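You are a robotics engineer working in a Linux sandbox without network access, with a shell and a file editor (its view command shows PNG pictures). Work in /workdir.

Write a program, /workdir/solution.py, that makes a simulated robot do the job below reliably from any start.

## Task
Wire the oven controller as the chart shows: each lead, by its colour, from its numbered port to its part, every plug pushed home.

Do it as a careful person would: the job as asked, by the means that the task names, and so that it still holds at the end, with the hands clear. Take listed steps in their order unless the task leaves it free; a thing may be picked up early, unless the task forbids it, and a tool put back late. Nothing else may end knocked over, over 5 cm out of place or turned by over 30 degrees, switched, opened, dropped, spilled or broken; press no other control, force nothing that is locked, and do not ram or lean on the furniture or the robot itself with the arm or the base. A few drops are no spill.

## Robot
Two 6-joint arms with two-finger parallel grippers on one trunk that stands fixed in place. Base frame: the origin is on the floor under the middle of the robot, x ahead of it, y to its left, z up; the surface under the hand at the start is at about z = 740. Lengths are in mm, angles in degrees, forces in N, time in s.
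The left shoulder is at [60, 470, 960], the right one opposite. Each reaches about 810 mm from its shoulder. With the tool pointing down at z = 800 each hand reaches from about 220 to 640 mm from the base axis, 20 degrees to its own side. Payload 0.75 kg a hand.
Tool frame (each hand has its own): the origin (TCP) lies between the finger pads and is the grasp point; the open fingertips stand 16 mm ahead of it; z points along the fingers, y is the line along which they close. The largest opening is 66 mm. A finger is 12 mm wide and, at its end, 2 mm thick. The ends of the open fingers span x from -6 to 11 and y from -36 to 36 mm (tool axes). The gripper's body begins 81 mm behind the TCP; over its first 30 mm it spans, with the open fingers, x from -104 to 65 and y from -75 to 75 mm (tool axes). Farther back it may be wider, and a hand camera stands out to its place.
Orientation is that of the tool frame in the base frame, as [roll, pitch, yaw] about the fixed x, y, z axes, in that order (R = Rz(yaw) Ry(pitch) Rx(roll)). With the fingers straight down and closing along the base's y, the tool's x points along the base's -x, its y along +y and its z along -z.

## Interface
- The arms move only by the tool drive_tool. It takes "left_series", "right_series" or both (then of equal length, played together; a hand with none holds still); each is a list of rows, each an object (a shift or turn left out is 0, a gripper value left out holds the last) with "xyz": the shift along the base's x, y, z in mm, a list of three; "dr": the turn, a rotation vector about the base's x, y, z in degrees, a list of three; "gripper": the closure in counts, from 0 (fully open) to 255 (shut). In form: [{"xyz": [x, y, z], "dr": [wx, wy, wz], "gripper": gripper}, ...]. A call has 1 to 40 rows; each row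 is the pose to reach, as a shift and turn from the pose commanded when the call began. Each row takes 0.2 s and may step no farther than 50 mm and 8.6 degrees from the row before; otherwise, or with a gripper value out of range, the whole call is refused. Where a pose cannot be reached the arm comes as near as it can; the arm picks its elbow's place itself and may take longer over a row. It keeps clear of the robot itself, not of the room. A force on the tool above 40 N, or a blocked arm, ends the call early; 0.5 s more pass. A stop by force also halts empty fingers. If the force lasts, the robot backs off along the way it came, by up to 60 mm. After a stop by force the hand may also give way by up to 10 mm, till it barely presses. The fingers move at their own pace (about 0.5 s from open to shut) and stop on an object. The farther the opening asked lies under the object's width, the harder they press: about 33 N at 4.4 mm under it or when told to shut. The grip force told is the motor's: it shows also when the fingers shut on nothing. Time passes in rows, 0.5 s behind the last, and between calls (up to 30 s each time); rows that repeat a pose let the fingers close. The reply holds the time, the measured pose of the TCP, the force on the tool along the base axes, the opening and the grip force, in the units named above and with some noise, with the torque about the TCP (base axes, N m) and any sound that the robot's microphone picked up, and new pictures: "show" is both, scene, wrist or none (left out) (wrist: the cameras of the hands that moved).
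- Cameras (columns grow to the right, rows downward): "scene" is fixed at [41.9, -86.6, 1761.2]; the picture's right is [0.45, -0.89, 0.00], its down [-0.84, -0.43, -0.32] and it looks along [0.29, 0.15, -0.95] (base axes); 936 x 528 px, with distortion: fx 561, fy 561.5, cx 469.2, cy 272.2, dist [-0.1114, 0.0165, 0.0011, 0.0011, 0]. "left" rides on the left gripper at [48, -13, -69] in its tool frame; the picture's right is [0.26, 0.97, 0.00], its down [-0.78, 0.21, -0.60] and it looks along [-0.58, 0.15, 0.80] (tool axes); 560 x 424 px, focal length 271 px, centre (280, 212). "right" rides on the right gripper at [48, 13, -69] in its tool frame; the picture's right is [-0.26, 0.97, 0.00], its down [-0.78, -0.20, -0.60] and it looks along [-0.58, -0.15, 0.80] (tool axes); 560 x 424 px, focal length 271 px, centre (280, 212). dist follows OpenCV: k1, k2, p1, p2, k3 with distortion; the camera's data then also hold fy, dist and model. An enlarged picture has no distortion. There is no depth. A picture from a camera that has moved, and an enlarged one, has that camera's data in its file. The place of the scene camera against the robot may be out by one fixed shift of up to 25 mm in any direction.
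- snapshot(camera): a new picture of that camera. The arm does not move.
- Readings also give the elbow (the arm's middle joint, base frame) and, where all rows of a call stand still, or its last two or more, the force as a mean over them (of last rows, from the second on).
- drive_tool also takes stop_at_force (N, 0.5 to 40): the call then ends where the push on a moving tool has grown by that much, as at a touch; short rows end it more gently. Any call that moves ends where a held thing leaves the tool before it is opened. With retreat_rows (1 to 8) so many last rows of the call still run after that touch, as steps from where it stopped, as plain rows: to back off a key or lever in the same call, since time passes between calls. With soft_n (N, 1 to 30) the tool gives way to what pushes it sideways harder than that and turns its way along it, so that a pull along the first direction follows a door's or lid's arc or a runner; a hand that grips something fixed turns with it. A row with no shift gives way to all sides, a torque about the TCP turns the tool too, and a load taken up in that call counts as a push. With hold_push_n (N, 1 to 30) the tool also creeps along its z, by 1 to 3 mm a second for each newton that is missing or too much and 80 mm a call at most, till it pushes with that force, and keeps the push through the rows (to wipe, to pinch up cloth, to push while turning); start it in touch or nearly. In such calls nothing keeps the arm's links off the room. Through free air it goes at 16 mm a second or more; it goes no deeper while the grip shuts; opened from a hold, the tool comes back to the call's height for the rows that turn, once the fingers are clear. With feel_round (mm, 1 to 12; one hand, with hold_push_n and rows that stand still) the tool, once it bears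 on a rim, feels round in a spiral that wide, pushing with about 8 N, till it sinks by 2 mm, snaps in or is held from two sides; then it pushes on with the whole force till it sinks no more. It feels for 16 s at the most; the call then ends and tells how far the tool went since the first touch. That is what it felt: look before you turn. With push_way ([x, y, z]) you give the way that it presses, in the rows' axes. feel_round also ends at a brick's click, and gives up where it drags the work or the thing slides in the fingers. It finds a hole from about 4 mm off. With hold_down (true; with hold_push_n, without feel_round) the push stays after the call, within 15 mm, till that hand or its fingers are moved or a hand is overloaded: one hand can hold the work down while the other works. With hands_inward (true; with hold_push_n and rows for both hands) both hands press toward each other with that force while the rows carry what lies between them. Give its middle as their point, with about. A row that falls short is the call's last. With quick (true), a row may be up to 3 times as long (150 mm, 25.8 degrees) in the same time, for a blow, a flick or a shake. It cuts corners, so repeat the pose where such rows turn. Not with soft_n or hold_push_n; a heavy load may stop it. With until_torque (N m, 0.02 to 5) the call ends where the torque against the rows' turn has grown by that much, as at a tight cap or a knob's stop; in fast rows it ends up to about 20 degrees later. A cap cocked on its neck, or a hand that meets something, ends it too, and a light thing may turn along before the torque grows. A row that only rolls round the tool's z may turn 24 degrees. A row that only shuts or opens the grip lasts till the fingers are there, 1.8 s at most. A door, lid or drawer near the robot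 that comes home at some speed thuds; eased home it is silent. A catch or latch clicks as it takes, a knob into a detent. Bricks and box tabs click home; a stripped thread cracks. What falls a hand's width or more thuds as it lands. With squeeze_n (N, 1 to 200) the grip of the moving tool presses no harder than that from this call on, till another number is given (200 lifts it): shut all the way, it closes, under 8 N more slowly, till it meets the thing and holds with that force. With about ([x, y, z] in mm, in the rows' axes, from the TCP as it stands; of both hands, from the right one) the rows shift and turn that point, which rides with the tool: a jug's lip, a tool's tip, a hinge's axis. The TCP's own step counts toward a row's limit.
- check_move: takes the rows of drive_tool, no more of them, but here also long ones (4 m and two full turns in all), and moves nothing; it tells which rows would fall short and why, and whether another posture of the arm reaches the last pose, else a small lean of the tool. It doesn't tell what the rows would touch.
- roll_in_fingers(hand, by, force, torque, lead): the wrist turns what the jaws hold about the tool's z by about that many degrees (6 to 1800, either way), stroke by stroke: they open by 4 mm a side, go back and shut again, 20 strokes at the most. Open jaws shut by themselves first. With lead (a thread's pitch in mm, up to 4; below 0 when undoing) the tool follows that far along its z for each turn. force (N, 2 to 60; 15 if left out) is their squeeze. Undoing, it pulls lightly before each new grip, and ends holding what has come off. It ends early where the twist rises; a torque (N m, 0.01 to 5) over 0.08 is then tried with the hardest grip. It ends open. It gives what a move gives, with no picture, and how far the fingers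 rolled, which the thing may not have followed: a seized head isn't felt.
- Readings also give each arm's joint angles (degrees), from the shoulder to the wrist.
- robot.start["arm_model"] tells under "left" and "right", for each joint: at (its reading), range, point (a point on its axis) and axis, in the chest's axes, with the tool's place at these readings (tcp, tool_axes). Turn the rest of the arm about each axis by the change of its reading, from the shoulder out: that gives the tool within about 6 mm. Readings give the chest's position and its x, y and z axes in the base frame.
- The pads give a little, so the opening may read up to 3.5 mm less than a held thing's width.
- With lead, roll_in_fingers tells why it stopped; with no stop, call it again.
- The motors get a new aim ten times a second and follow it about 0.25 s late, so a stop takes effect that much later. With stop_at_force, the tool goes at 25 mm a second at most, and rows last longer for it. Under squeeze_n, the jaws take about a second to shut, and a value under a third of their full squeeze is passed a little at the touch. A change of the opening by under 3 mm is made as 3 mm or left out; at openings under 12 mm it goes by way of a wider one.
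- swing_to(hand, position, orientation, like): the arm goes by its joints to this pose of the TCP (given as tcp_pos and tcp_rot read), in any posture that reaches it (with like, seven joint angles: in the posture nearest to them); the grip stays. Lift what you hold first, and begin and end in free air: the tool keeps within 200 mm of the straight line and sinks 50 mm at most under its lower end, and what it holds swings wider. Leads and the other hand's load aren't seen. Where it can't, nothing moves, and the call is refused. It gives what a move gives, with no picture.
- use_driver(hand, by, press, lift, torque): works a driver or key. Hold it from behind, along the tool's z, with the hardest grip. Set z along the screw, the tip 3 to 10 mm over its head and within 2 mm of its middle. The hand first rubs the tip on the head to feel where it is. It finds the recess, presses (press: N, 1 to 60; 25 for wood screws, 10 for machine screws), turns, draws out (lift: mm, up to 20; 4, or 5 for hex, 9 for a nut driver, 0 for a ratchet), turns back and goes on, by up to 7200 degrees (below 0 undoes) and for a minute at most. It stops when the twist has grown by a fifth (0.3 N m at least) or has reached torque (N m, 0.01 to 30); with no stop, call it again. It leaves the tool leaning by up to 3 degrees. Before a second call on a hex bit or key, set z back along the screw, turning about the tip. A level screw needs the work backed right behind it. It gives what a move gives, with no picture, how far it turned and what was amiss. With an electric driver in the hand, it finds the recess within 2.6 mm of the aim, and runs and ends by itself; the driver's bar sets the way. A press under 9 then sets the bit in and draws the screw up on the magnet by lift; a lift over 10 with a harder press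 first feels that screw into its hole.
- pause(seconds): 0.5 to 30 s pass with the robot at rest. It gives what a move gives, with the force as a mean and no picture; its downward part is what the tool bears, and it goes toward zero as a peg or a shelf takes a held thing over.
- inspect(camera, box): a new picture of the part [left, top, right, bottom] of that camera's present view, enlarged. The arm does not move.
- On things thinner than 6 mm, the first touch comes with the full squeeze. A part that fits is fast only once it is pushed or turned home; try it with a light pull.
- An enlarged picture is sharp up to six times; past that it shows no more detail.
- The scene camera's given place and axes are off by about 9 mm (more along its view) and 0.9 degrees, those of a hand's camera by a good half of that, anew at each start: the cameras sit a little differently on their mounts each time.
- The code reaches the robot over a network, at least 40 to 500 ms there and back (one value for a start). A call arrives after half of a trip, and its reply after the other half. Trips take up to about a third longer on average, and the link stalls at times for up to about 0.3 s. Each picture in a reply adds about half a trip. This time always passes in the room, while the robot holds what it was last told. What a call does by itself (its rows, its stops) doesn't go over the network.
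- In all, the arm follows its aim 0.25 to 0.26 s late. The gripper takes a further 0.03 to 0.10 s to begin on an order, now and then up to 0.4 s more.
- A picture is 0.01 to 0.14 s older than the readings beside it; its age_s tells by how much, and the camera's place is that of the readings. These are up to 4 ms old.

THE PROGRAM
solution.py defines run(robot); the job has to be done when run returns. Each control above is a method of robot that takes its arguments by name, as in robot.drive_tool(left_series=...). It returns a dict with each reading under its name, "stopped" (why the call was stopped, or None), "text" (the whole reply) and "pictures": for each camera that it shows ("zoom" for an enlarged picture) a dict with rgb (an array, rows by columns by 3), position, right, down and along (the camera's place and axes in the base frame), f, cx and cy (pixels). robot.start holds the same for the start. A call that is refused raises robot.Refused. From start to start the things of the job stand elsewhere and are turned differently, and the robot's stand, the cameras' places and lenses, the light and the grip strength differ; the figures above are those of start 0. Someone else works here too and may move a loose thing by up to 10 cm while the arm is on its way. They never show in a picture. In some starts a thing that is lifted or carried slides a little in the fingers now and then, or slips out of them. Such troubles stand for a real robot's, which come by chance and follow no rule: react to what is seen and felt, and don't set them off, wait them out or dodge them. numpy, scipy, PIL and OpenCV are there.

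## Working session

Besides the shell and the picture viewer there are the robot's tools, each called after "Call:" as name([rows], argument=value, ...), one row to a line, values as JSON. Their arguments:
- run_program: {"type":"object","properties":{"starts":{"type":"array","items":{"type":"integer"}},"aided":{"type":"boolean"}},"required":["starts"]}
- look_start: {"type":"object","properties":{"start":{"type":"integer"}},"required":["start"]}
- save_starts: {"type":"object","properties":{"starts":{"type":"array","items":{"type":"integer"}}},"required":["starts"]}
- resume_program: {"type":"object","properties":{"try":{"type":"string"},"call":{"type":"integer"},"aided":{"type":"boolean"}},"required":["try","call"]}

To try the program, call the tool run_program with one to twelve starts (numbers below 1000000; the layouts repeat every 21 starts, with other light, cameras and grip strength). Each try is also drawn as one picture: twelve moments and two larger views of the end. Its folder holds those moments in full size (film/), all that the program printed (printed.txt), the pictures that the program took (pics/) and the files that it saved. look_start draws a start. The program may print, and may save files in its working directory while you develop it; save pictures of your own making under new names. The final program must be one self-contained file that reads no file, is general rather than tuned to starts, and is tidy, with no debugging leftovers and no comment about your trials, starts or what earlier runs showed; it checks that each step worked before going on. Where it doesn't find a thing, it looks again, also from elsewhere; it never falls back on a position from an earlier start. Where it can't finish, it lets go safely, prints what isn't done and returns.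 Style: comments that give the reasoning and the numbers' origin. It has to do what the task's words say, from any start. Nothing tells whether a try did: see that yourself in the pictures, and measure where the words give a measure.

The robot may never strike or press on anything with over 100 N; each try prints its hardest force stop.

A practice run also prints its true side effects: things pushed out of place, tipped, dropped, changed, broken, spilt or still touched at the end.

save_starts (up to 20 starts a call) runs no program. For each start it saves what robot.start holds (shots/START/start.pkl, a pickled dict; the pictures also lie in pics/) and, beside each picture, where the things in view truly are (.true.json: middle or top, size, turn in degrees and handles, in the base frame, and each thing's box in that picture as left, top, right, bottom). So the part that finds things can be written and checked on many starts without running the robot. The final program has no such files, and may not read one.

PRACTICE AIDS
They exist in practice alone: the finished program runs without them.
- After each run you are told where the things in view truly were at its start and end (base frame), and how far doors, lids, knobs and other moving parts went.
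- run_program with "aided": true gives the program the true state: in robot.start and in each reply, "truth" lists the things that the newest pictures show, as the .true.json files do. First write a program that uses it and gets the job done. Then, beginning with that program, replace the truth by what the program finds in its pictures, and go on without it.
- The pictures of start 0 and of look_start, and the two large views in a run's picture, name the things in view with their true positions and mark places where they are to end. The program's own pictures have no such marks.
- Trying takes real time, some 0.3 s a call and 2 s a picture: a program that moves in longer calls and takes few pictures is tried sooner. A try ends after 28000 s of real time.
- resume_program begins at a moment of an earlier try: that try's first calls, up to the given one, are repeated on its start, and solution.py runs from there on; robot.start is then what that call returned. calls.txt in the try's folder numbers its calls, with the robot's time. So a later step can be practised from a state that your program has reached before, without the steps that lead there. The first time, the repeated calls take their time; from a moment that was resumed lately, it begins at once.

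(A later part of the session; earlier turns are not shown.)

View /workdir/tmp/m.png

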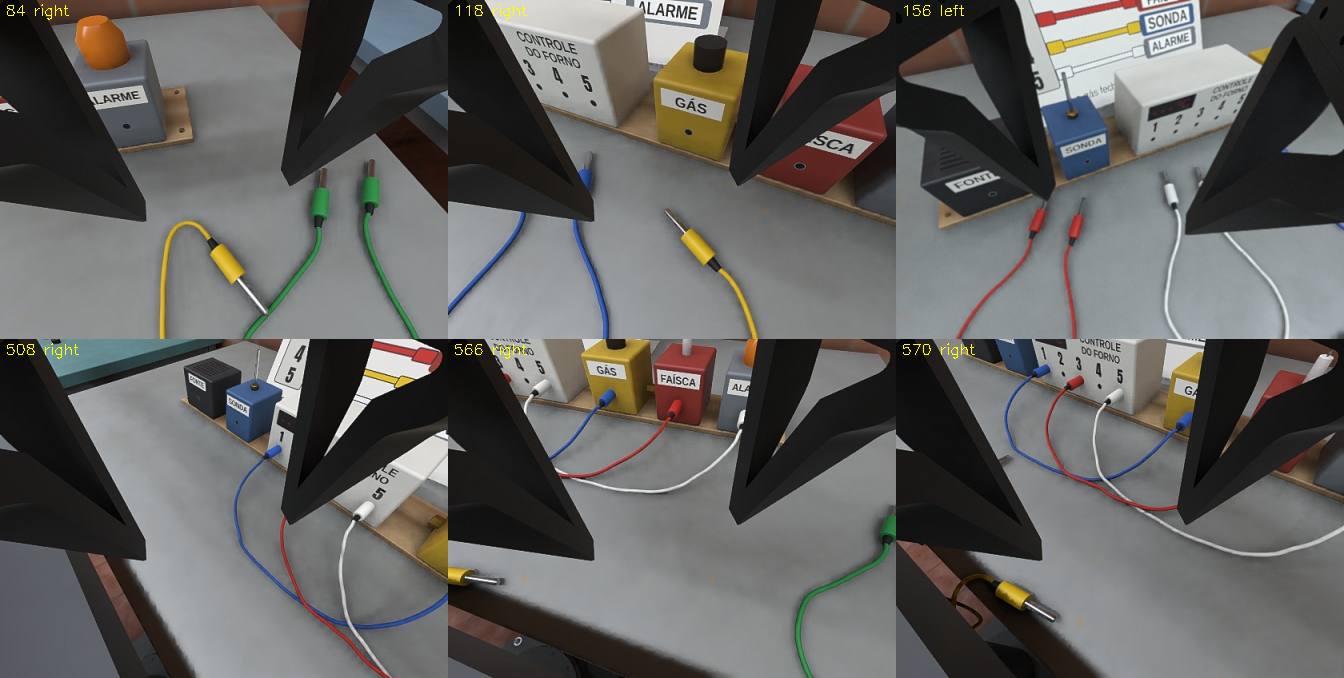

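```bash
cd /workdir && wc -l src/* && cat src/g_plan.py
```

```text
   90 src/a_geometry.py
  159 src/b_fitting.py
  278 src/c_models.py
  156 src/d_arms.py
   50 src/debug.py
  236 src/e_seeing.py
  221 src/f_hand.py
  274 src/g_plan.py
  371 src/h_job.py
 1835 total


# ---------------------------------------------------------------- planning

OPEN_TO_PICK, OPEN_TO_LET_GO = 28.0, 22.0  # mm; 7 and 4 mm of air beside the barrel


class Table:
    """What the hand cameras last saw lying in front of the board."""

    def __init__(self):
        self.plugs = []  # the newest first
        self.last_y = {}  # colour: where to begin looking for a plug that has gone missing
        self.colours = {colour: np.zeros(TopView.SHAPE, np.float32) for colour in COLOURS}
        self.fresh = {colour: np.zeros(TopView.SHAPE, np.float32) for colour in COLOURS}  # seen since that lead moved

    def note(self, top):
        found = top.plugs()

        def gone(old):
            return (any(new.colour == old.colour and apart(old.pose, new.pose) < 15 for new in found)
                    or top.shows(old.pose) and top.plug_score(old.colour, flat(old.pose))[0] < 0.6)
        for old in filter(gone, self.plugs):
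            self.forget(old)
        self.plugs = found + self.plugs
        for colour, shares in top.colours.items():
            self.colours[colour][top.seen] = shares[top.seen]
            self.fresh[colour][top.seen] = 1

    def stir(self, colour):
        """This lead is being moved, so where its cord was tells nothing any more."""
        self.colours[colour][:] = self.fresh[colour][:] = 0

    def known(self, colour, spot):
        """Whether this spot has been seen since any of the other leads moved."""
        corners = list(product((-15, 15), repeat=2))
        return all(TopView.at(seen, flat(spot), corners).min() > 0.5
                   for other, seen in self.fresh.items() if other != colour)

    def forget(self, plug):
        self.plugs = [other for other in self.plugs if other is not plug]
        self.last_y[plug.colour] = plug.pose[1, 3]

    def beside(self, plug, place):
        """How far to either side of place, which is on this plug, the axis of another one passes."""
        axis = spaced(SLEEVE_END * X, PIN_TIP * X, 12)
        points = [point for other in self.plugs if other is not plug for point in carry(inv(place) @ other.pose, axis)]
        return min((abs(y) for x, y, _ in points if abs(x) < 10), default=np.inf)

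    def clutter(self, colour, places, xs, ys):
        """The part of this patch of a plug's frame that other leads cover, for each place."""
        others = np.max([shares for other, shares in self.colours.items() if other != colour], axis=0)
        return TopView.at(others, places, [(x, y) for x in xs for y in ys]).mean(1)


def threat(places, socket, other):
    """0 to 1 for plugs lying at these places: how much the cord from socket to other
    is in the way. It runs like a Bezier arch, 130 mm deep over a span of 320 and 165
    over 225, and hangs in the air for the first 100 mm, where it would come between the fingers."""
    t, span = np.linspace(-0.05, 0.5, 12), SOCKETS[other] - SOCKETS[socket]
    x = SLEEVE_END - BARREL_HALF - 4 * (250 - 0.38 * abs(span)) * t * (1 - t)
    y = SOCKETS[socket] + span * t * t * (3 - 2 * t)
    away = np.hypot(places[..., :1] - x, places[..., 1:2] - y) / (18 + 20 * t)
    return (np.interp(t, (0.2, 0.35), (1, 0.5)) * np.exp(-0.5 * away ** 2)).max(-1)


Move = namedtuple("Move", "cost plug arm grip socket spot")  # to the socket, or else to the spot
Bay = namedtuple("Bay", "side edge")  # the table from side * y = edge outward; side 1 is the left


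class End:
    """The places where one end of a lead can be, the present one first: what it costs to
    put it there and to take it from there in each way, and to leave it there for good."""

    def __init__(self, places, putting, taking, leaving, seated):
        self.places, self.leaving, self.seated = np.array(places), np.array(leaving), np.array(seated)
        self.putting, self.taking = np.float32(putting), np.float32(taking)


class Planner:
    """Chooses the next move. Neither arm reaches far past the middle and a cord is short, so
    a lead walks to its sockets plug by plug, and changes hands on the table. Costs are in
    units of strain."""

    # The hand's lean, and its heading against the plug's. Leaning lifts the hand's body over the boxes.
    GRIPS = [(lean, 0) for lean in (0, 8, 15, 20, 25, 30)] + [(0, 180), (15, 180)]
    LAY_ROLLS = (0, -10, 10, -20, 20)
    MOVE = 2.5  # the cost of any move
    # The table reaches 290 mm in front of the board, and from y = -670 to 600. Spots keep
    # 55 mm from its edges, and so far from the face that the hand clears the boxes.
    XS, YS = range(-232, -111, 20), range(-612, 541, 24)

    def __init__(self, arms, table, chart, wired):
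        self.table, self.chart, self.wired = table, chart, wired
        self.failures = Counter()  # for each lead, arm and grip
        self.used = []  # the colour and the spot of each plug that was laid down
        self.spots = np.array([pose((x, y, BARREL_RADIUS), heading)
                               for x, y, heading in product(self.XS, self.YS, (0, -25, 25, -55, 55))])
        self.ways = [(arm, grip) for arm in arms for grip in self.GRIPS]
        self.laying = np.array([self.lay_costs(arm, self.spots, self.hold(grip)).min(0) for arm, grip in self.ways])
        self.picking = {side: self.pick_costs(side) for side in (-1, 1)}

    # ------------------------------------------------------------ what the arms can do

    @staticmethod
    def hold(grip, along=-2.0):
        return grip_on_plug(grip[0], along, grip[1])

    def lay_costs(self, arm, spots, hold):
        """For each roll about the plug's axis, which lets an arm reach farther sideways."""
        return np.array([arm.strain(spots @ pose(roll=roll) @ hold) + (roll / 28) ** 2 for roll in self.LAY_ROLLS])

    def pick_costs(self, side):
        """For each way and spot. The cord is stiff enough to swing a plug that is
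        let go by up to 60 degrees, towards pointing away from its partner."""
        costs = np.array([[arm.strain(self.spots @ pose(heading=side * swing) @ self.hold(grip))
                           for arm, grip in self.ways] for swing in (5, 30, 55)])
        return np.minimum(costs, costs.min(0) + 2 * self.MOVE).mean(0)

    def room(self, tool, opening):
        """A cost for the hand coming within 10 mm of the board or its plugs."""
        free = clearance(tool, hand_points(opening), self.wired)
        return np.inf if free < 2 else (max(0, 10 - free) / 6) ** 2

    def lift(self, arm, plug, hold):
        """The cost of picking up with this hold on the plug, and the best roll. A roll
        takes the wrist off straight, but one fingertip then slides on the table."""
        options = [(np.inf, 0)]
        for roll in (0, -12, 12):
            tool = plug @ pose(roll=roll) @ hold
            cost = arm.strain(np.array([tool, shifted(tool, 45 * Z)])).max() + (roll / 12) ** 2
            if cost < min(options)[0]:
                options.append((cost + self.room(tool, OPEN_TO_PICK), roll))
        return min(options)

    def entry(self, arm, socket, hold):
        """The cost of plugging in with this hold on the plug, and the best roll."""
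        options = [(np.inf, 0)]
        for roll in range(-35, 36, 7):
            before, home = (in_line(socket, depth, roll) @ hold for depth in (-25, HOME))
            cost = 2.5 * (arm.strain(np.array([before, home])).max() + (roll / 28) ** 2)
            if cost < min(options)[0]:
                options.append((cost + self.room(home, OPEN_TO_LET_GO), roll))
        return min(options)

    # ------------------------------------------------------------ which lead is next

    def free_sockets(self, colour):
        return sorted((socket for socket in self.chart[colour] if socket not in self.wired), key=SOCKETS.get)

    def loose(self, colour):
        """The lead's loose plugs as far as they are known, from right to left like its free sockets."""
        newest = [plug for plug in self.table.plugs if plug.colour == colour][:len(self.free_sockets(colour))]
        return sorted(newest, key=lambda plug: plug.pose[1, 3])

    def all_found(self, colour):
        return len(self.loose(colour)) == len(self.free_sockets(colour))

    def staging(self, order):
        """A loose plug that gets under a wired cord links with it when it is lifted. So each
        lead has to wait clear of the stretch of table that those before it will use.
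        Gives the effort for this order, and a bay for each lead that has to make way."""
        ys = {colour: np.array([plug.pose[1, 3] for plug in self.loose(colour)]) for colour in order}
        effort, bays, edges = 0, {}, {1: -np.inf, -1: -np.inf}
        for rank, colour in enumerate(order):
            effort += 10 * rank * (len(ys[colour]) == 1)  # what is begun is finished first
            side = 1 if ys[colour].mean() > ys[order[0]].mean() else -1
            out = np.sort(side * ys[colour])
            effort += 10 * sum(side * ys[earlier].mean() > out.mean() for earlier in order[:rank])  # nor does any pass another
            if out[0] < edges[side] - 20:  # plugs do not stay quite where they are laid
                bays[colour] = Bay(side, edges[side])
                parked = np.maximum(out, edges[side] + 52 * np.arange(len(out)))
                effort += np.sum((parked > out + 20) + (parked - out) / 200)
                effort += max(0, parked[-1] - max(side * y for y in self.YS)) / 20
                edges[side] = parked[-1] + 52
            for side in edges:
                edges[side] = max(edges[side], *side * ys[colour], *(side * SOCKETS[name] + 50 for name in self.chart[colour]))
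        return effort, bays

    def next_lead(self, colours):
        """Of these, the lead to move next, and its bay if it only makes way. The outermost goes first."""
        order = min(permutations(colours), key=lambda order: self.staging(order)[0])
        bays = self.staging(order)[1]
        log('order', order, bays)
        return bays.popitem() if bays else (order[0], None)

    # ------------------------------------------------------------ the moves of one lead

    def untidiness(self, colour):
        """For each spot: cords under the plug or the fingers, other plugs near, a cord left askew or hanging
        off the table. A spot that this lead has used before gets dearer, so that no plan goes round in circles."""
        places = flat(self.spots)
        cost = 8 * self.table.clutter(colour, places, np.arange(-24, 44, 4), np.arange(-12, 13, 4))
        cost += 8 * self.table.clutter(colour, places, np.arange(-12, 13, 3), np.arange(-21, 22, 3))
        for sockets in self.chart.values():
            if all(socket in self.wired for socket in sockets):
                cost += 3 * np.maximum(*(threat(places, *ends) for ends in permutations(sockets)))
        along = np.array([[x, 0, 0, 1] for x in (-40, -10, 15, 40)], float).T
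        for other in self.table.plugs:
            offsets = (self.spots @ along)[..., None] - (other.pose @ along)[:, None]
            cost += (np.maximum(0, 45 - np.linalg.norm(offsets, axis=1).min((1, 2))) / 10) ** 2
        for lead, spot in self.used:
            cost += (lead == colour) * np.exp(-((places - flat(spot))[:, :2] ** 2).sum(1) / 30 ** 2)
        return cost + (places[:, 2] / 60) ** 2 + (np.maximum(0, -195 - places[:, 0]) / 50) ** 2

    def end(self, colour, socket, side, untidy, bay):
        """The End of a lead that belongs in this socket."""
        never = np.full(len(self.ways), np.inf)
        if socket in self.wired:
            return End([in_line(socket)], np.c_[never], np.c_[never], [0], [True])
        plug = self.loose(colour)[self.free_sockets(colour).index(socket)].pose
        goal = [SOCKETS[name] for name in self.chart[colour]] if bay is None else bay.side * (bay.edge + np.r_[0, 60])
        (_, y, heading), ys = flat(self.spots).T, [plug[1, 3], *goal]
        keep = ((min(ys) - 70 < y) & (y < max(ys) + 70) & (side * heading > -40)
                & (untidy + self.laying.min(0) < 8))
        places = np.array([plug, in_line(socket), *self.spots[keep]])
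        lifting = [self.lift(arm, plug, self.hold(grip))[0] + self.failures[colour, arm.side, grip]
                   for arm, grip in self.ways]
        # A lean of 25 degrees clears the boxes best and still lets the camera see the socket.
        entering = [np.inf if grip[1] or bay else self.entry(arm, socket, self.hold(grip))[0] + ((grip[0] - 25) / 20) ** 2
                    for arm, grip in self.ways]
        seated = np.arange(len(places)) == 1
        leaving = np.where(seated, 0, np.inf)
        if bay:  # at its edge, and so far forward that the cord stays on the table
            x, y, _ = flat(places).T
            past = bay.side * y - bay.edge
            leaving = np.maximum(past / 100, -past / 2) + np.maximum(0, max(self.XS) - x) / 50
        return End(places, self.MOVE + np.c_[never, entering, (self.laying + untidy)[:, keep]],
                   np.c_[lifting, never, self.picking[side][:, keep]], leaving, seated)

    @staticmethod
    def cord_costs(mover, partner, side, sockets):
        """For mover arriving at each place while partner is at each of its own. The cord is 420 mm
        long and needs some of that for its bends: past 340 it drags a loose partner along, or tugs
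        at a seated one. Swapping the ends over would twist a loop into it, so mover keeps to its side."""
        tails = [(end.places @ np.r_[SLEEVE_END, 0, 0, 1])[:, :2] for end in (mover, partner)]
        offset = tails[0][:, None] - tails[1]
        length = np.linalg.norm(offset, axis=2)
        tug = np.where(length > 345, np.inf, (np.maximum(0, length - 300) / 45) ** 2)
        cost = np.where(partner.seated, tug, np.maximum(0, length - 340) / 30)
        cost += np.clip((45 - side * offset[..., 1]) / 15, 0, 3.5) ** 2
        cost[mover.seated] += 3 * threat(flat(partner.places), *sockets)
        cost[:, partner.seated] += 3 * threat(flat(mover.places), *sockets[::-1])[:, None]
        cost[np.ix_(mover.seated, partner.seated)] = 0
        return np.float32(cost)

    def next_move(self, colour, bay=None):
        """The first move of the lead's cheapest way into its sockets, or into the bay. It is
        found backward from the goal, over all pairs of places of the two ends."""
        sockets, untidy = sorted(self.chart[colour], key=SOCKETS.get), self.untidiness(colour)
        right, left = (self.end(colour, socket, side, untidy, bay) for socket, side in zip(sockets, (-1, 1)))
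        to_go = np.float32(right.leaving[:, None] + left.leaving)
        ends = [(right, sockets[0], to_go, self.cord_costs(right, left, -1, sockets)),
                (left, sockets[1], to_go.T, self.cord_costs(left, right, 1, sockets[::-1]))]
        for end, _, rest, cord in ends * 5:
            arriving = rest + cord
            for putting, taking in zip(end.putting, end.taking):
                np.minimum(rest, taking[:, None] + (putting[:, None] + arriving).min(0), out=rest)
        moves = []
        for plug, (end, socket, rest, cord) in zip(self.loose(colour), (e for e in ends if e[1] not in self.wired)):
            costs = end.taking[:, :1] + end.putting + (rest + cord)[:, 0]
            way, place = np.unravel_index(costs.argmin(), costs.shape)
            goal = (socket, None) if end.seated[place] else (None, end.places[place])
            moves.append(Move(costs.min(), plug, *self.ways[way], *goal))
        move = min(moves, key=lambda move: move.cost)
        if not np.isfinite(move.cost):
            raise Trouble(f"neither hand can get at the {colour} plugs")
        return move

    def refuge(self, move):
        """A clear spot near where this move's plug lay."""
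        away = np.linalg.norm((self.spots - move.plug.pose)[:, :3, 3], axis=1)
        laying = self.laying[self.ways.index((move.arm, move.grip))]
        return self.spots[np.argmin(laying + self.untidiness(move.plug.colour) + away / 25)]
```

```bash
cd /workdir && cat src/h_job.py
```

```text
# ---------------------------------------------------------------- the job


class Job:
    MOST_MOVES = 70  # making way, walking and plugging in take about 25

    def __init__(self, robot):
        self.robot = robot
        self.arms = [Arm(robot, side) for side in ("left", "right")]
        self.busy = set(self.arms)  # the arms that are not parked
        self.table = Table()
        self.chart = {}  # colour: its port and its part
        self.wired = {}  # socket: the colour of the plug in it
        self.snapped = set()  # the sockets whose plug was heard going home
        self.planner = None
        self.random = np.random.default_rng(0)

    # ------------------------------------------------------------ looking

    def find_bearings(self):
        """Finds the board in the scene picture and then in each hand's, which also
        shows how the arm's readings are off."""
        scene = self.robot.start["pictures"]["scene"]
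        for attempt in range(6):
            calibration = Calibration(*find_board(View(scene), attempt))
            for arm in self.arms:
                arm.calibration = calibration
            if all(arm.wake(attempt) for arm in self.arms):
                return
            for arm, side in zip(self.arms, (1, -1)):
                arm.go(inv(arm.board()) @ hand_pose((280 + 40 * (attempt % 2), side * (300 - 30 * attempt), 1000)))
            scene = self.robot.snapshot(camera="scene")["pictures"]["scene"]
        raise Trouble("the hand cameras do not find their fingers and the board")

    def use(self, arm):
        """Parks the other arm in front of its own shoulder."""
        for other in self.busy - {arm}:
            place = (300, 430 if other.side == "left" else -430, 960)
            other.travel(inv(other.board()) @ hand_pose(place))
        self.busy = {arm} - {None}

    def look(self, arm):
        view = arm.picture()
        located = arm.locate(view, self.wired)
        top = TopView(view, arm.camera(), located)
        self.table.note(top)
        log('plugs', *[f'{p.colour[0]}{flat(p.pose).round()}' for p in self.table.plugs])
        return top

    def look_at(self, arm, place, height=Arm.TRAVEL_Z):
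        self.use(arm)
        arm.travel(arm.outlook(place * [1, 1, 0], height), WIDEST)
        return self.look(arm)

    def nearest_arm(self, y):
        left, right = self.arms
        return left if carry(left.board(), y * Y)[1] > 0 else right

    def seek(self, colour):
        """Looks over the table, outward from where the lead was last, until its loose plugs are found."""
        near = self.table.last_y.get(colour, 0)
        for x, height in ((-140, 200), (-70, 130), (-220, 130)):
            for y in sorted(np.arange(near % height - 5 * height, 580, height), key=lambda y: abs(y - near)):
                if y > -650 and not self.planner.all_found(colour):
                    self.look_at(self.nearest_arm(y), np.array([x, y, 0]), height)
        if not self.planner.all_found(colour):
            raise Trouble(f"a {colour} plug is nowhere to be seen")

    def survey(self):
        for arm, side in zip(self.arms, (1, -1)):
            for y in (150, 340):
                arm.travel(hand_pose((-215, carry(inv(arm.board()), side * y * Y)[1], 230)))
                self.look(arm)
        self.busy = set()  # each now stands well on its own side

    def look_up_chart(self):
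        """Reads the chart over the top of the board, with the fingers raised out of the way."""
        middle = np.array([250, 20, 150])
        for (x, y), (arm, side) in product(((310, 200), (380, 120), (400, 270)), zip(self.arms, (1, -1))):
            self.use(arm)
            place = carry(inv(arm.board()), (x, side * y, 1160))
            arm.travel(hand_pose(place, np.degrees(np.arctan2(*(middle - place)[1::-1])), 52))
            view = arm.picture()
            arm.locate(view, self.wired)
            half = np.array([150, 110])  # pixels; the card with 100 mm to spare on each side
            centre = np.clip(view.pixels(arm.camera(), middle), half, view.size - half)
            view = arm.enlarged([*centre - half, *centre + half])
            mask_fingers(view, arm.mount, arm.opening)
            chart = read_chart(view, arm.camera())
            if chart:
                return chart
        raise Trouble("the chart could not be read")

    # ------------------------------------------------------------ handling

    def pick(self, move, top):
        """Lifts the plug. Gives the tool's pose in its frame, and whether other cords were near."""
        arm, colour = move.arm, move.plug.colour
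        rolled = pose(roll=self.planner.lift(arm, move.plug.pose, Planner.hold(move.grip))[1])
        arm.go(shifted(move.plug.pose, 47 * Z) @ rolled @ Planner.hold(move.grip), opening=OPEN_TO_PICK)
        view = arm.picture()
        arm.locate(view, self.wired)
        place, fit = fit_plug(view, arm.camera(), colour, move.plug.pose, (4, 4, 1.5, 5, 3), (10, 7, 5, 3, 2, 2))
        log('hover', fit.x, fit.found, fit.share)
        if fit.found < 35 or fit.share < 0.45:
            raise Trouble(f"the {colour} plug is not under the hand")
        place = lying(place)
        cords = Cords(Plug(colour, place), [top, TopView(view, arm.camera())])
        along, aside = cords.way_in(self.random)
        log('cords', cords.near(), along, aside, cords.any_height.sum(), cords.low.sum())
        dump('cords.pkl', (NOW['call'], cords.any_height, cords.low, along, aside))
        hold = Planner.hold(move.grip, along)

        def over(height, aside=0, back=0):
            return place @ pose((-back, aside, height)) @ rolled @ hold

        # The fingers come down shut and open just over the barrel. So they comb any
        # cord that hangs there aside, instead of closing round it together with the plug.
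        arm.open_to(0)
        arm.go(over(40, aside), over(15, aside), pace=15)
        # Beside a close neighbour they open less, so that a tip goes down between the two.
        opening = np.clip(self.table.beside(move.plug, place @ pose(along * X)), 16, OPEN_TO_PICK)
        arm.open_to(opening)
        if apart(over(14), arm.tool()) > (opening - 2 * BARREL_RADIUS) / 5:
            arm.go(over(13))
        arm.go(over(0.5))
        self.table.forget(move.plug)
        self.table.stir(colour)
        arm.open_to(0)
        log('at grasp', gap(arm.tool() @ inv(hold), place @ rolled), opening, arm.opening)
        if not arm.holds():
            raise Trouble(f"the fingers closed to {arm.opening} mm, not on the {colour} barrel")
        if cords.near():  # the pin is drawn out from under them, as far as the hand can go
            back = next((back for back in (55, 40, 25) if arm.strain(over(14, back=back)) < 3), 0)
            arm.go(over(8), over(14, back=back), pace=15)
        return hold, cords.near()

    def lay(self, arm, colour, hold, spot, wary=False):
        roll = Planner.LAY_ROLLS[self.planner.lay_costs(arm, spot, hold).argmin()]
        # A rolled hand has to stay so high that its lower finger can open over the table.
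        down = shifted(spot, (1 + 13 * np.sin(np.radians(abs(roll)))) * Z) @ pose(roll=roll) @ hold
        arm.travel(shifted(down, 22 * Z), wary=wary)
        arm.go(down, pace=12)
        self.let_go(arm)
        self.table.last_y[colour] = spot[1, 3]
        self.planner.used.append((colour, spot))
        self.look_at(arm, spot[:3, 3])

    def plug_in(self, arm, colour, hold, socket, wary):
        """Lines the plug up by the hand's camera, which sees both it and the board, and pushes it in."""
        arm.travel(in_line(socket, -22, self.planner.entry(arm, socket, hold)[1]) @ hold, wary=wary)
        # The socket's mouth takes a pin that is 2 mm off; should it miss twice, the aim is varied.
        for aside in ((0, 0), (0, 0), (0, 1.5), (0, -1.5), (1.5, 0), (-1.5, 0)):
            hold = inv(arm.find_held(colour, inv(hold)))
            cost, roll = self.planner.entry(arm, socket, hold)
            log('entry', socket, cost, roll)
            if not np.isfinite(cost):
                raise Trouble(f"the {colour} plug has shifted too far in the fingers")
            mouth = shifted(in_line(socket, 0, roll), (0, *aside))
            arm.go(shifted(mouth, -16 * X) @ hold)
            arm.locate(arm.picture(), self.wired)
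            if self.push(arm, socket, mouth, hold, 0) > 6:
                self.wired[socket] = colour
                return self.let_go(arm)
            arm.go(shifted(mouth, -22 * X) @ hold, push=0)
        raise Trouble(f"the {colour} plug does not enter {socket}")

    def push(self, arm, socket, mouth, hold, touch, step=3.0, opening=None):
        """Pushes a plug on in short steps until it snaps home, and gives the depth reached. mouth is its
        pose at depth 0, touch the depth at which the push begins; there the fingers close to opening."""
        pads = carry(hold, ((TIP_FRONT + TIP_BACK) / 2, 0, TIP_Z - 4))[0] * X

        def depth():
            return carry(inv(mouth) @ arm.tool() @ inv(hold), pads)[0] - pads[0]

        def tool_at(deep, swing):
            roll, pitch = np.multiply(swing, max(0, deep - 13))
            return mouth @ pose(deep * X + pads, pitch=pitch, roll=roll) @ pose(-pads) @ hold

        # An elbow that stretches adds 20 N or more of friction to the force reading, which
        # would trip the 40 N stop. So once the pin is 13 mm in, the hand swings a little about
        # the plug (degrees of roll and pitch a mm), just so that the elbow bends instead.
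        swing = min(product((0, -0.25, 0.25, -0.5, 0.5), (0, 0.2, 0.42)), key=lambda swing: (
            arm.reading(tool_at(20, swing), tool_at(HOME, swing), 20) + 4 * abs(swing[0]) + 12 * swing[1]))
        log('swing', swing, arm.reading(tool_at(20, swing), tool_at(HOME, swing), 20))

        def go_to(deep, force=None):
            ways = arm.ways(tool_at(deep, swing), tool_at(deep + 10 if deep > 13 else deep - 10, swing))
            return arm.go(tool_at(deep, swing), ways=ways if deep > 13 else -ways, push=force)

        for short in (11, 6, 2):  # a run-up takes up the joints' play
            go_to(touch - short)
        if opening:
            arm.open_to(opening)
        force = 0.0
        for _ in range(30):
            before = depth()
            reply = go_to(before + step, force)
            log('PUSH', force, np.r_[depth(), (arm.tool() - tool_at(depth(), swing))[1:3, 3]], 0, reply.get('heard'), arm.force)
            if "snap" in (reply.get("heard") or ""):
                self.snapped.add(socket)
                if not reply["stopped"]:  # it snaps up to 2 mm before the barrel meets the face
                    reply = go_to(depth() + 3, min(force + 3, 28))
                break
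            on_the_face = depth() < min(5, before + 1) and force > 7
            if reply["stopped"] or depth() > HOME + 4 or force > 36 or on_the_face:
                break
            force = max(0, force + 1.2 * (before + step - depth()))  # the arm gives by a mm for 1.2 N
        if not reply["stopped"]:
            arm.go(arm.tool(), push=0)
        return depth()

    def press_home(self, socket, standing, step):
        """Pushes a plug that stands out by its shoulder, with the fingers round the
        sleeve: there it cannot slide through them. Near 20 degrees' lean their front edges are upright."""
        hold = grip_on_plug(18, -BARREL_HALF - 5)
        _, roll, k = min((*self.planner.entry(arm, socket, hold), k) for k, arm in enumerate(self.arms))
        arm, mouth, touch = self.arms[k], in_line(socket, 0, roll), HOME - standing
        behind = shifted(mouth, (touch - 14) * X) @ hold
        self.use(arm)
        arm.travel(shifted(behind, 25 * Z), OPEN_TO_LET_GO)
        arm.locate(arm.picture(), self.wired)
        arm.go(behind)
        self.push(arm, socket, mouth, hold, touch, step, 2 * SLEEVE_RADII[1])
        self.let_go(arm)
        return arm

    def let_go(self, arm):
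        """Opens and rises clear, first back along the fingers."""
        arm.open_to(max(OPEN_TO_LET_GO, arm.opening))
        clear = shifted(arm.tool(), -20 * arm.tool()[:3, 2])
        arm.go(clear, shifted(clear, 25 * Z), push=0)

    def carry_out(self, move, top):
        arm, colour = move.arm, move.plug.colour
        hold = Planner.hold(move.grip)
        try:
            hold, wary = self.pick(move, top)
            if move.socket is None:
                self.lay(arm, colour, hold, move.spot, wary)
            else:
                self.plug_in(arm, colour, hold, move.socket, wary)
        except Trouble as trouble:
            self.planner.failures[colour, arm.side, move.grip] += 0.5
            self.put_down(move, hold, isinstance(trouble, HeldBack))
            raise

    def put_down(self, move, hold, caught):
        """Gets rid of the plug after a failure. If its cord is caught, only the way back is safe."""
        arm = move.arm
        for spot in [self.planner.refuge(move), move.plug.pose @ pose((-15, 0, 4))][caught:]:
            if arm.holds() and apart(arm.tool(), move.plug.pose) > 25:
                with suppress(HeldBack):
                    return self.lay(arm, move.plug.colour, hold, spot)
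        self.let_go(arm)

    # ------------------------------------------------------------ checking

    def standing_out(self, top, socket):
        """How far the plug in this socket is from home, or None if the picture does not show it there."""
        def shows(points):
            return top.view.shows(top.view.pixels(top.camera, points)) & (points[:, 0] < 0.5)

        if top is None or not top.located:
            return None
        plug = find_barrel(top.view, top.camera, self.wired[socket], in_line(socket, HOME - 4), (9, 0.8, 1.5), shows, 0.6)
        log('seat', socket, None if plug is None else -BARREL_HALF - plug[0, 3])
        return None if plug is None else -BARREL_HALF - plug[0, 3]

    def secure(self, socket, arm, top=None):
        """Sees to it that this plug is home. One that has come out is struck off the wired ones.
        Gives the last view, which may serve for the next socket."""
        standing = self.standing_out(top, socket)
        for presses, step in enumerate((4, 7, 10, 12, None)):
            for aside, height in ((0, 105), (45, 105), (-45, 105), (0, 150)):
                if standing is None:
                    top = self.look_at(arm, np.array([-55, SOCKETS[socket] + aside, 0]), height)
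                    standing = self.standing_out(top, socket)
            if standing is None:
                self.table.last_y[self.wired.pop(socket)] = SOCKETS[socket]
                self.snapped.discard(socket)
                return top
            # The pictures tell the gap to about 1 mm, and a plug can stick 2 mm short.
            # So one that was not heard going home gets the benefit of the doubt only by and by.
            if standing < (2.5 if socket in self.snapped else (-np.inf, 1, 1.5, 2, 2)[presses]):
                self.snapped.add(socket)
                return top
            self.snapped.discard(socket)
            if step is not None:
                arm, standing = self.press_home(socket, standing, step), None
        raise Trouble(f"the plug in {socket} does not go home")

    def check_all(self):
        """Later leads may have tugged at earlier ones, so every plug is looked at again."""
        top = None
        for socket in sorted(self.wired, key=SOCKETS.get):
            near = top is not None and abs(top.camera[1, 3] - SOCKETS[socket]) < 140
            top = self.secure(socket, self.nearest_arm(SOCKETS[socket]), top if near else None)

    # ------------------------------------------------------------ the whole

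    def advance(self, colour, bay):
        """One move of this lead, planned again after fresh looks at where it ends and begins."""
        looked = top = None
        for looks in range(9):
            self.seek(colour)
            move = self.planner.next_move(colour, bay)
            log('MOVE', move.plug.colour, flat(move.plug.pose), move.arm.side, move.grip, move.socket or flat(move.spot), move.cost, bay and tuple(map(round, bay)))
            if move.spot is not None and looks < 3 and not self.table.known(colour, move.spot):
                looked = None
                self.look_at(move.arm, move.spot[:3, 3], 200)
            elif looked and self.busy == {looked.arm} == {move.arm} and apart(looked.plug.pose, move.plug.pose) < 25:
                self.carry_out(move, top)
                return move.socket and self.secure(move.socket, move.arm)
            else:
                looked, top = move, self.look_at(move.arm, move.plug.pose[:3, 3])
        raise Trouble(f"the {colour} plugs do not lie still")

    def wire(self):
        self.find_bearings()
        self.survey()
        self.chart = self.look_up_chart()
        self.planner = Planner(self.arms, self.table, self.chart, self.wired)
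        self.work()

    def work(self):
        troubles, colour = Counter(), None
        for _ in range(self.MOST_MOVES):
            try:
                open_leads = [lead for lead in self.chart if self.planner.free_sockets(lead)]
                if not open_leads:
                    self.check_all()
                    if len(self.snapped) == len(SOCKETS):
                        return
                    continue
                # A lead that keeps giving trouble waits until the others are done.
                least = min(troubles[lead] // 4 for lead in open_leads)
                hopeful = [lead for lead in open_leads if troubles[lead] // 4 == least]
                for colour in hopeful:
                    self.seek(colour)
                if all(map(self.planner.all_found, hopeful)):
                    colour, bay = self.planner.next_lead(hopeful)
                    self.advance(colour, bay)
            except Trouble as trouble:
                print("Trying again:", trouble)
                log('TROUBLE', trouble)
                troubles[colour] += 1
                if sum(troubles.values()) > 12:
                    break

    def finish(self):
        """Takes the hands away and tells what is left undone."""
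        for arm in self.busy:
            with suppress(Trouble):
                if arm.holds():
                    self.let_go(arm)
        with suppress(Trouble):
            self.use(None)
        undone = [socket for socket in SOCKETS if socket not in self.snapped]
        print(f"Not done: no plug is known to be home in {', '.join(undone)}." if undone else "All ten plugs are home.")


def run(robot):
    job = Job(robot)
    try:
        job.wire()
    except Trouble as trouble:
        print("Giving up:", trouble)
    job.finish()
```

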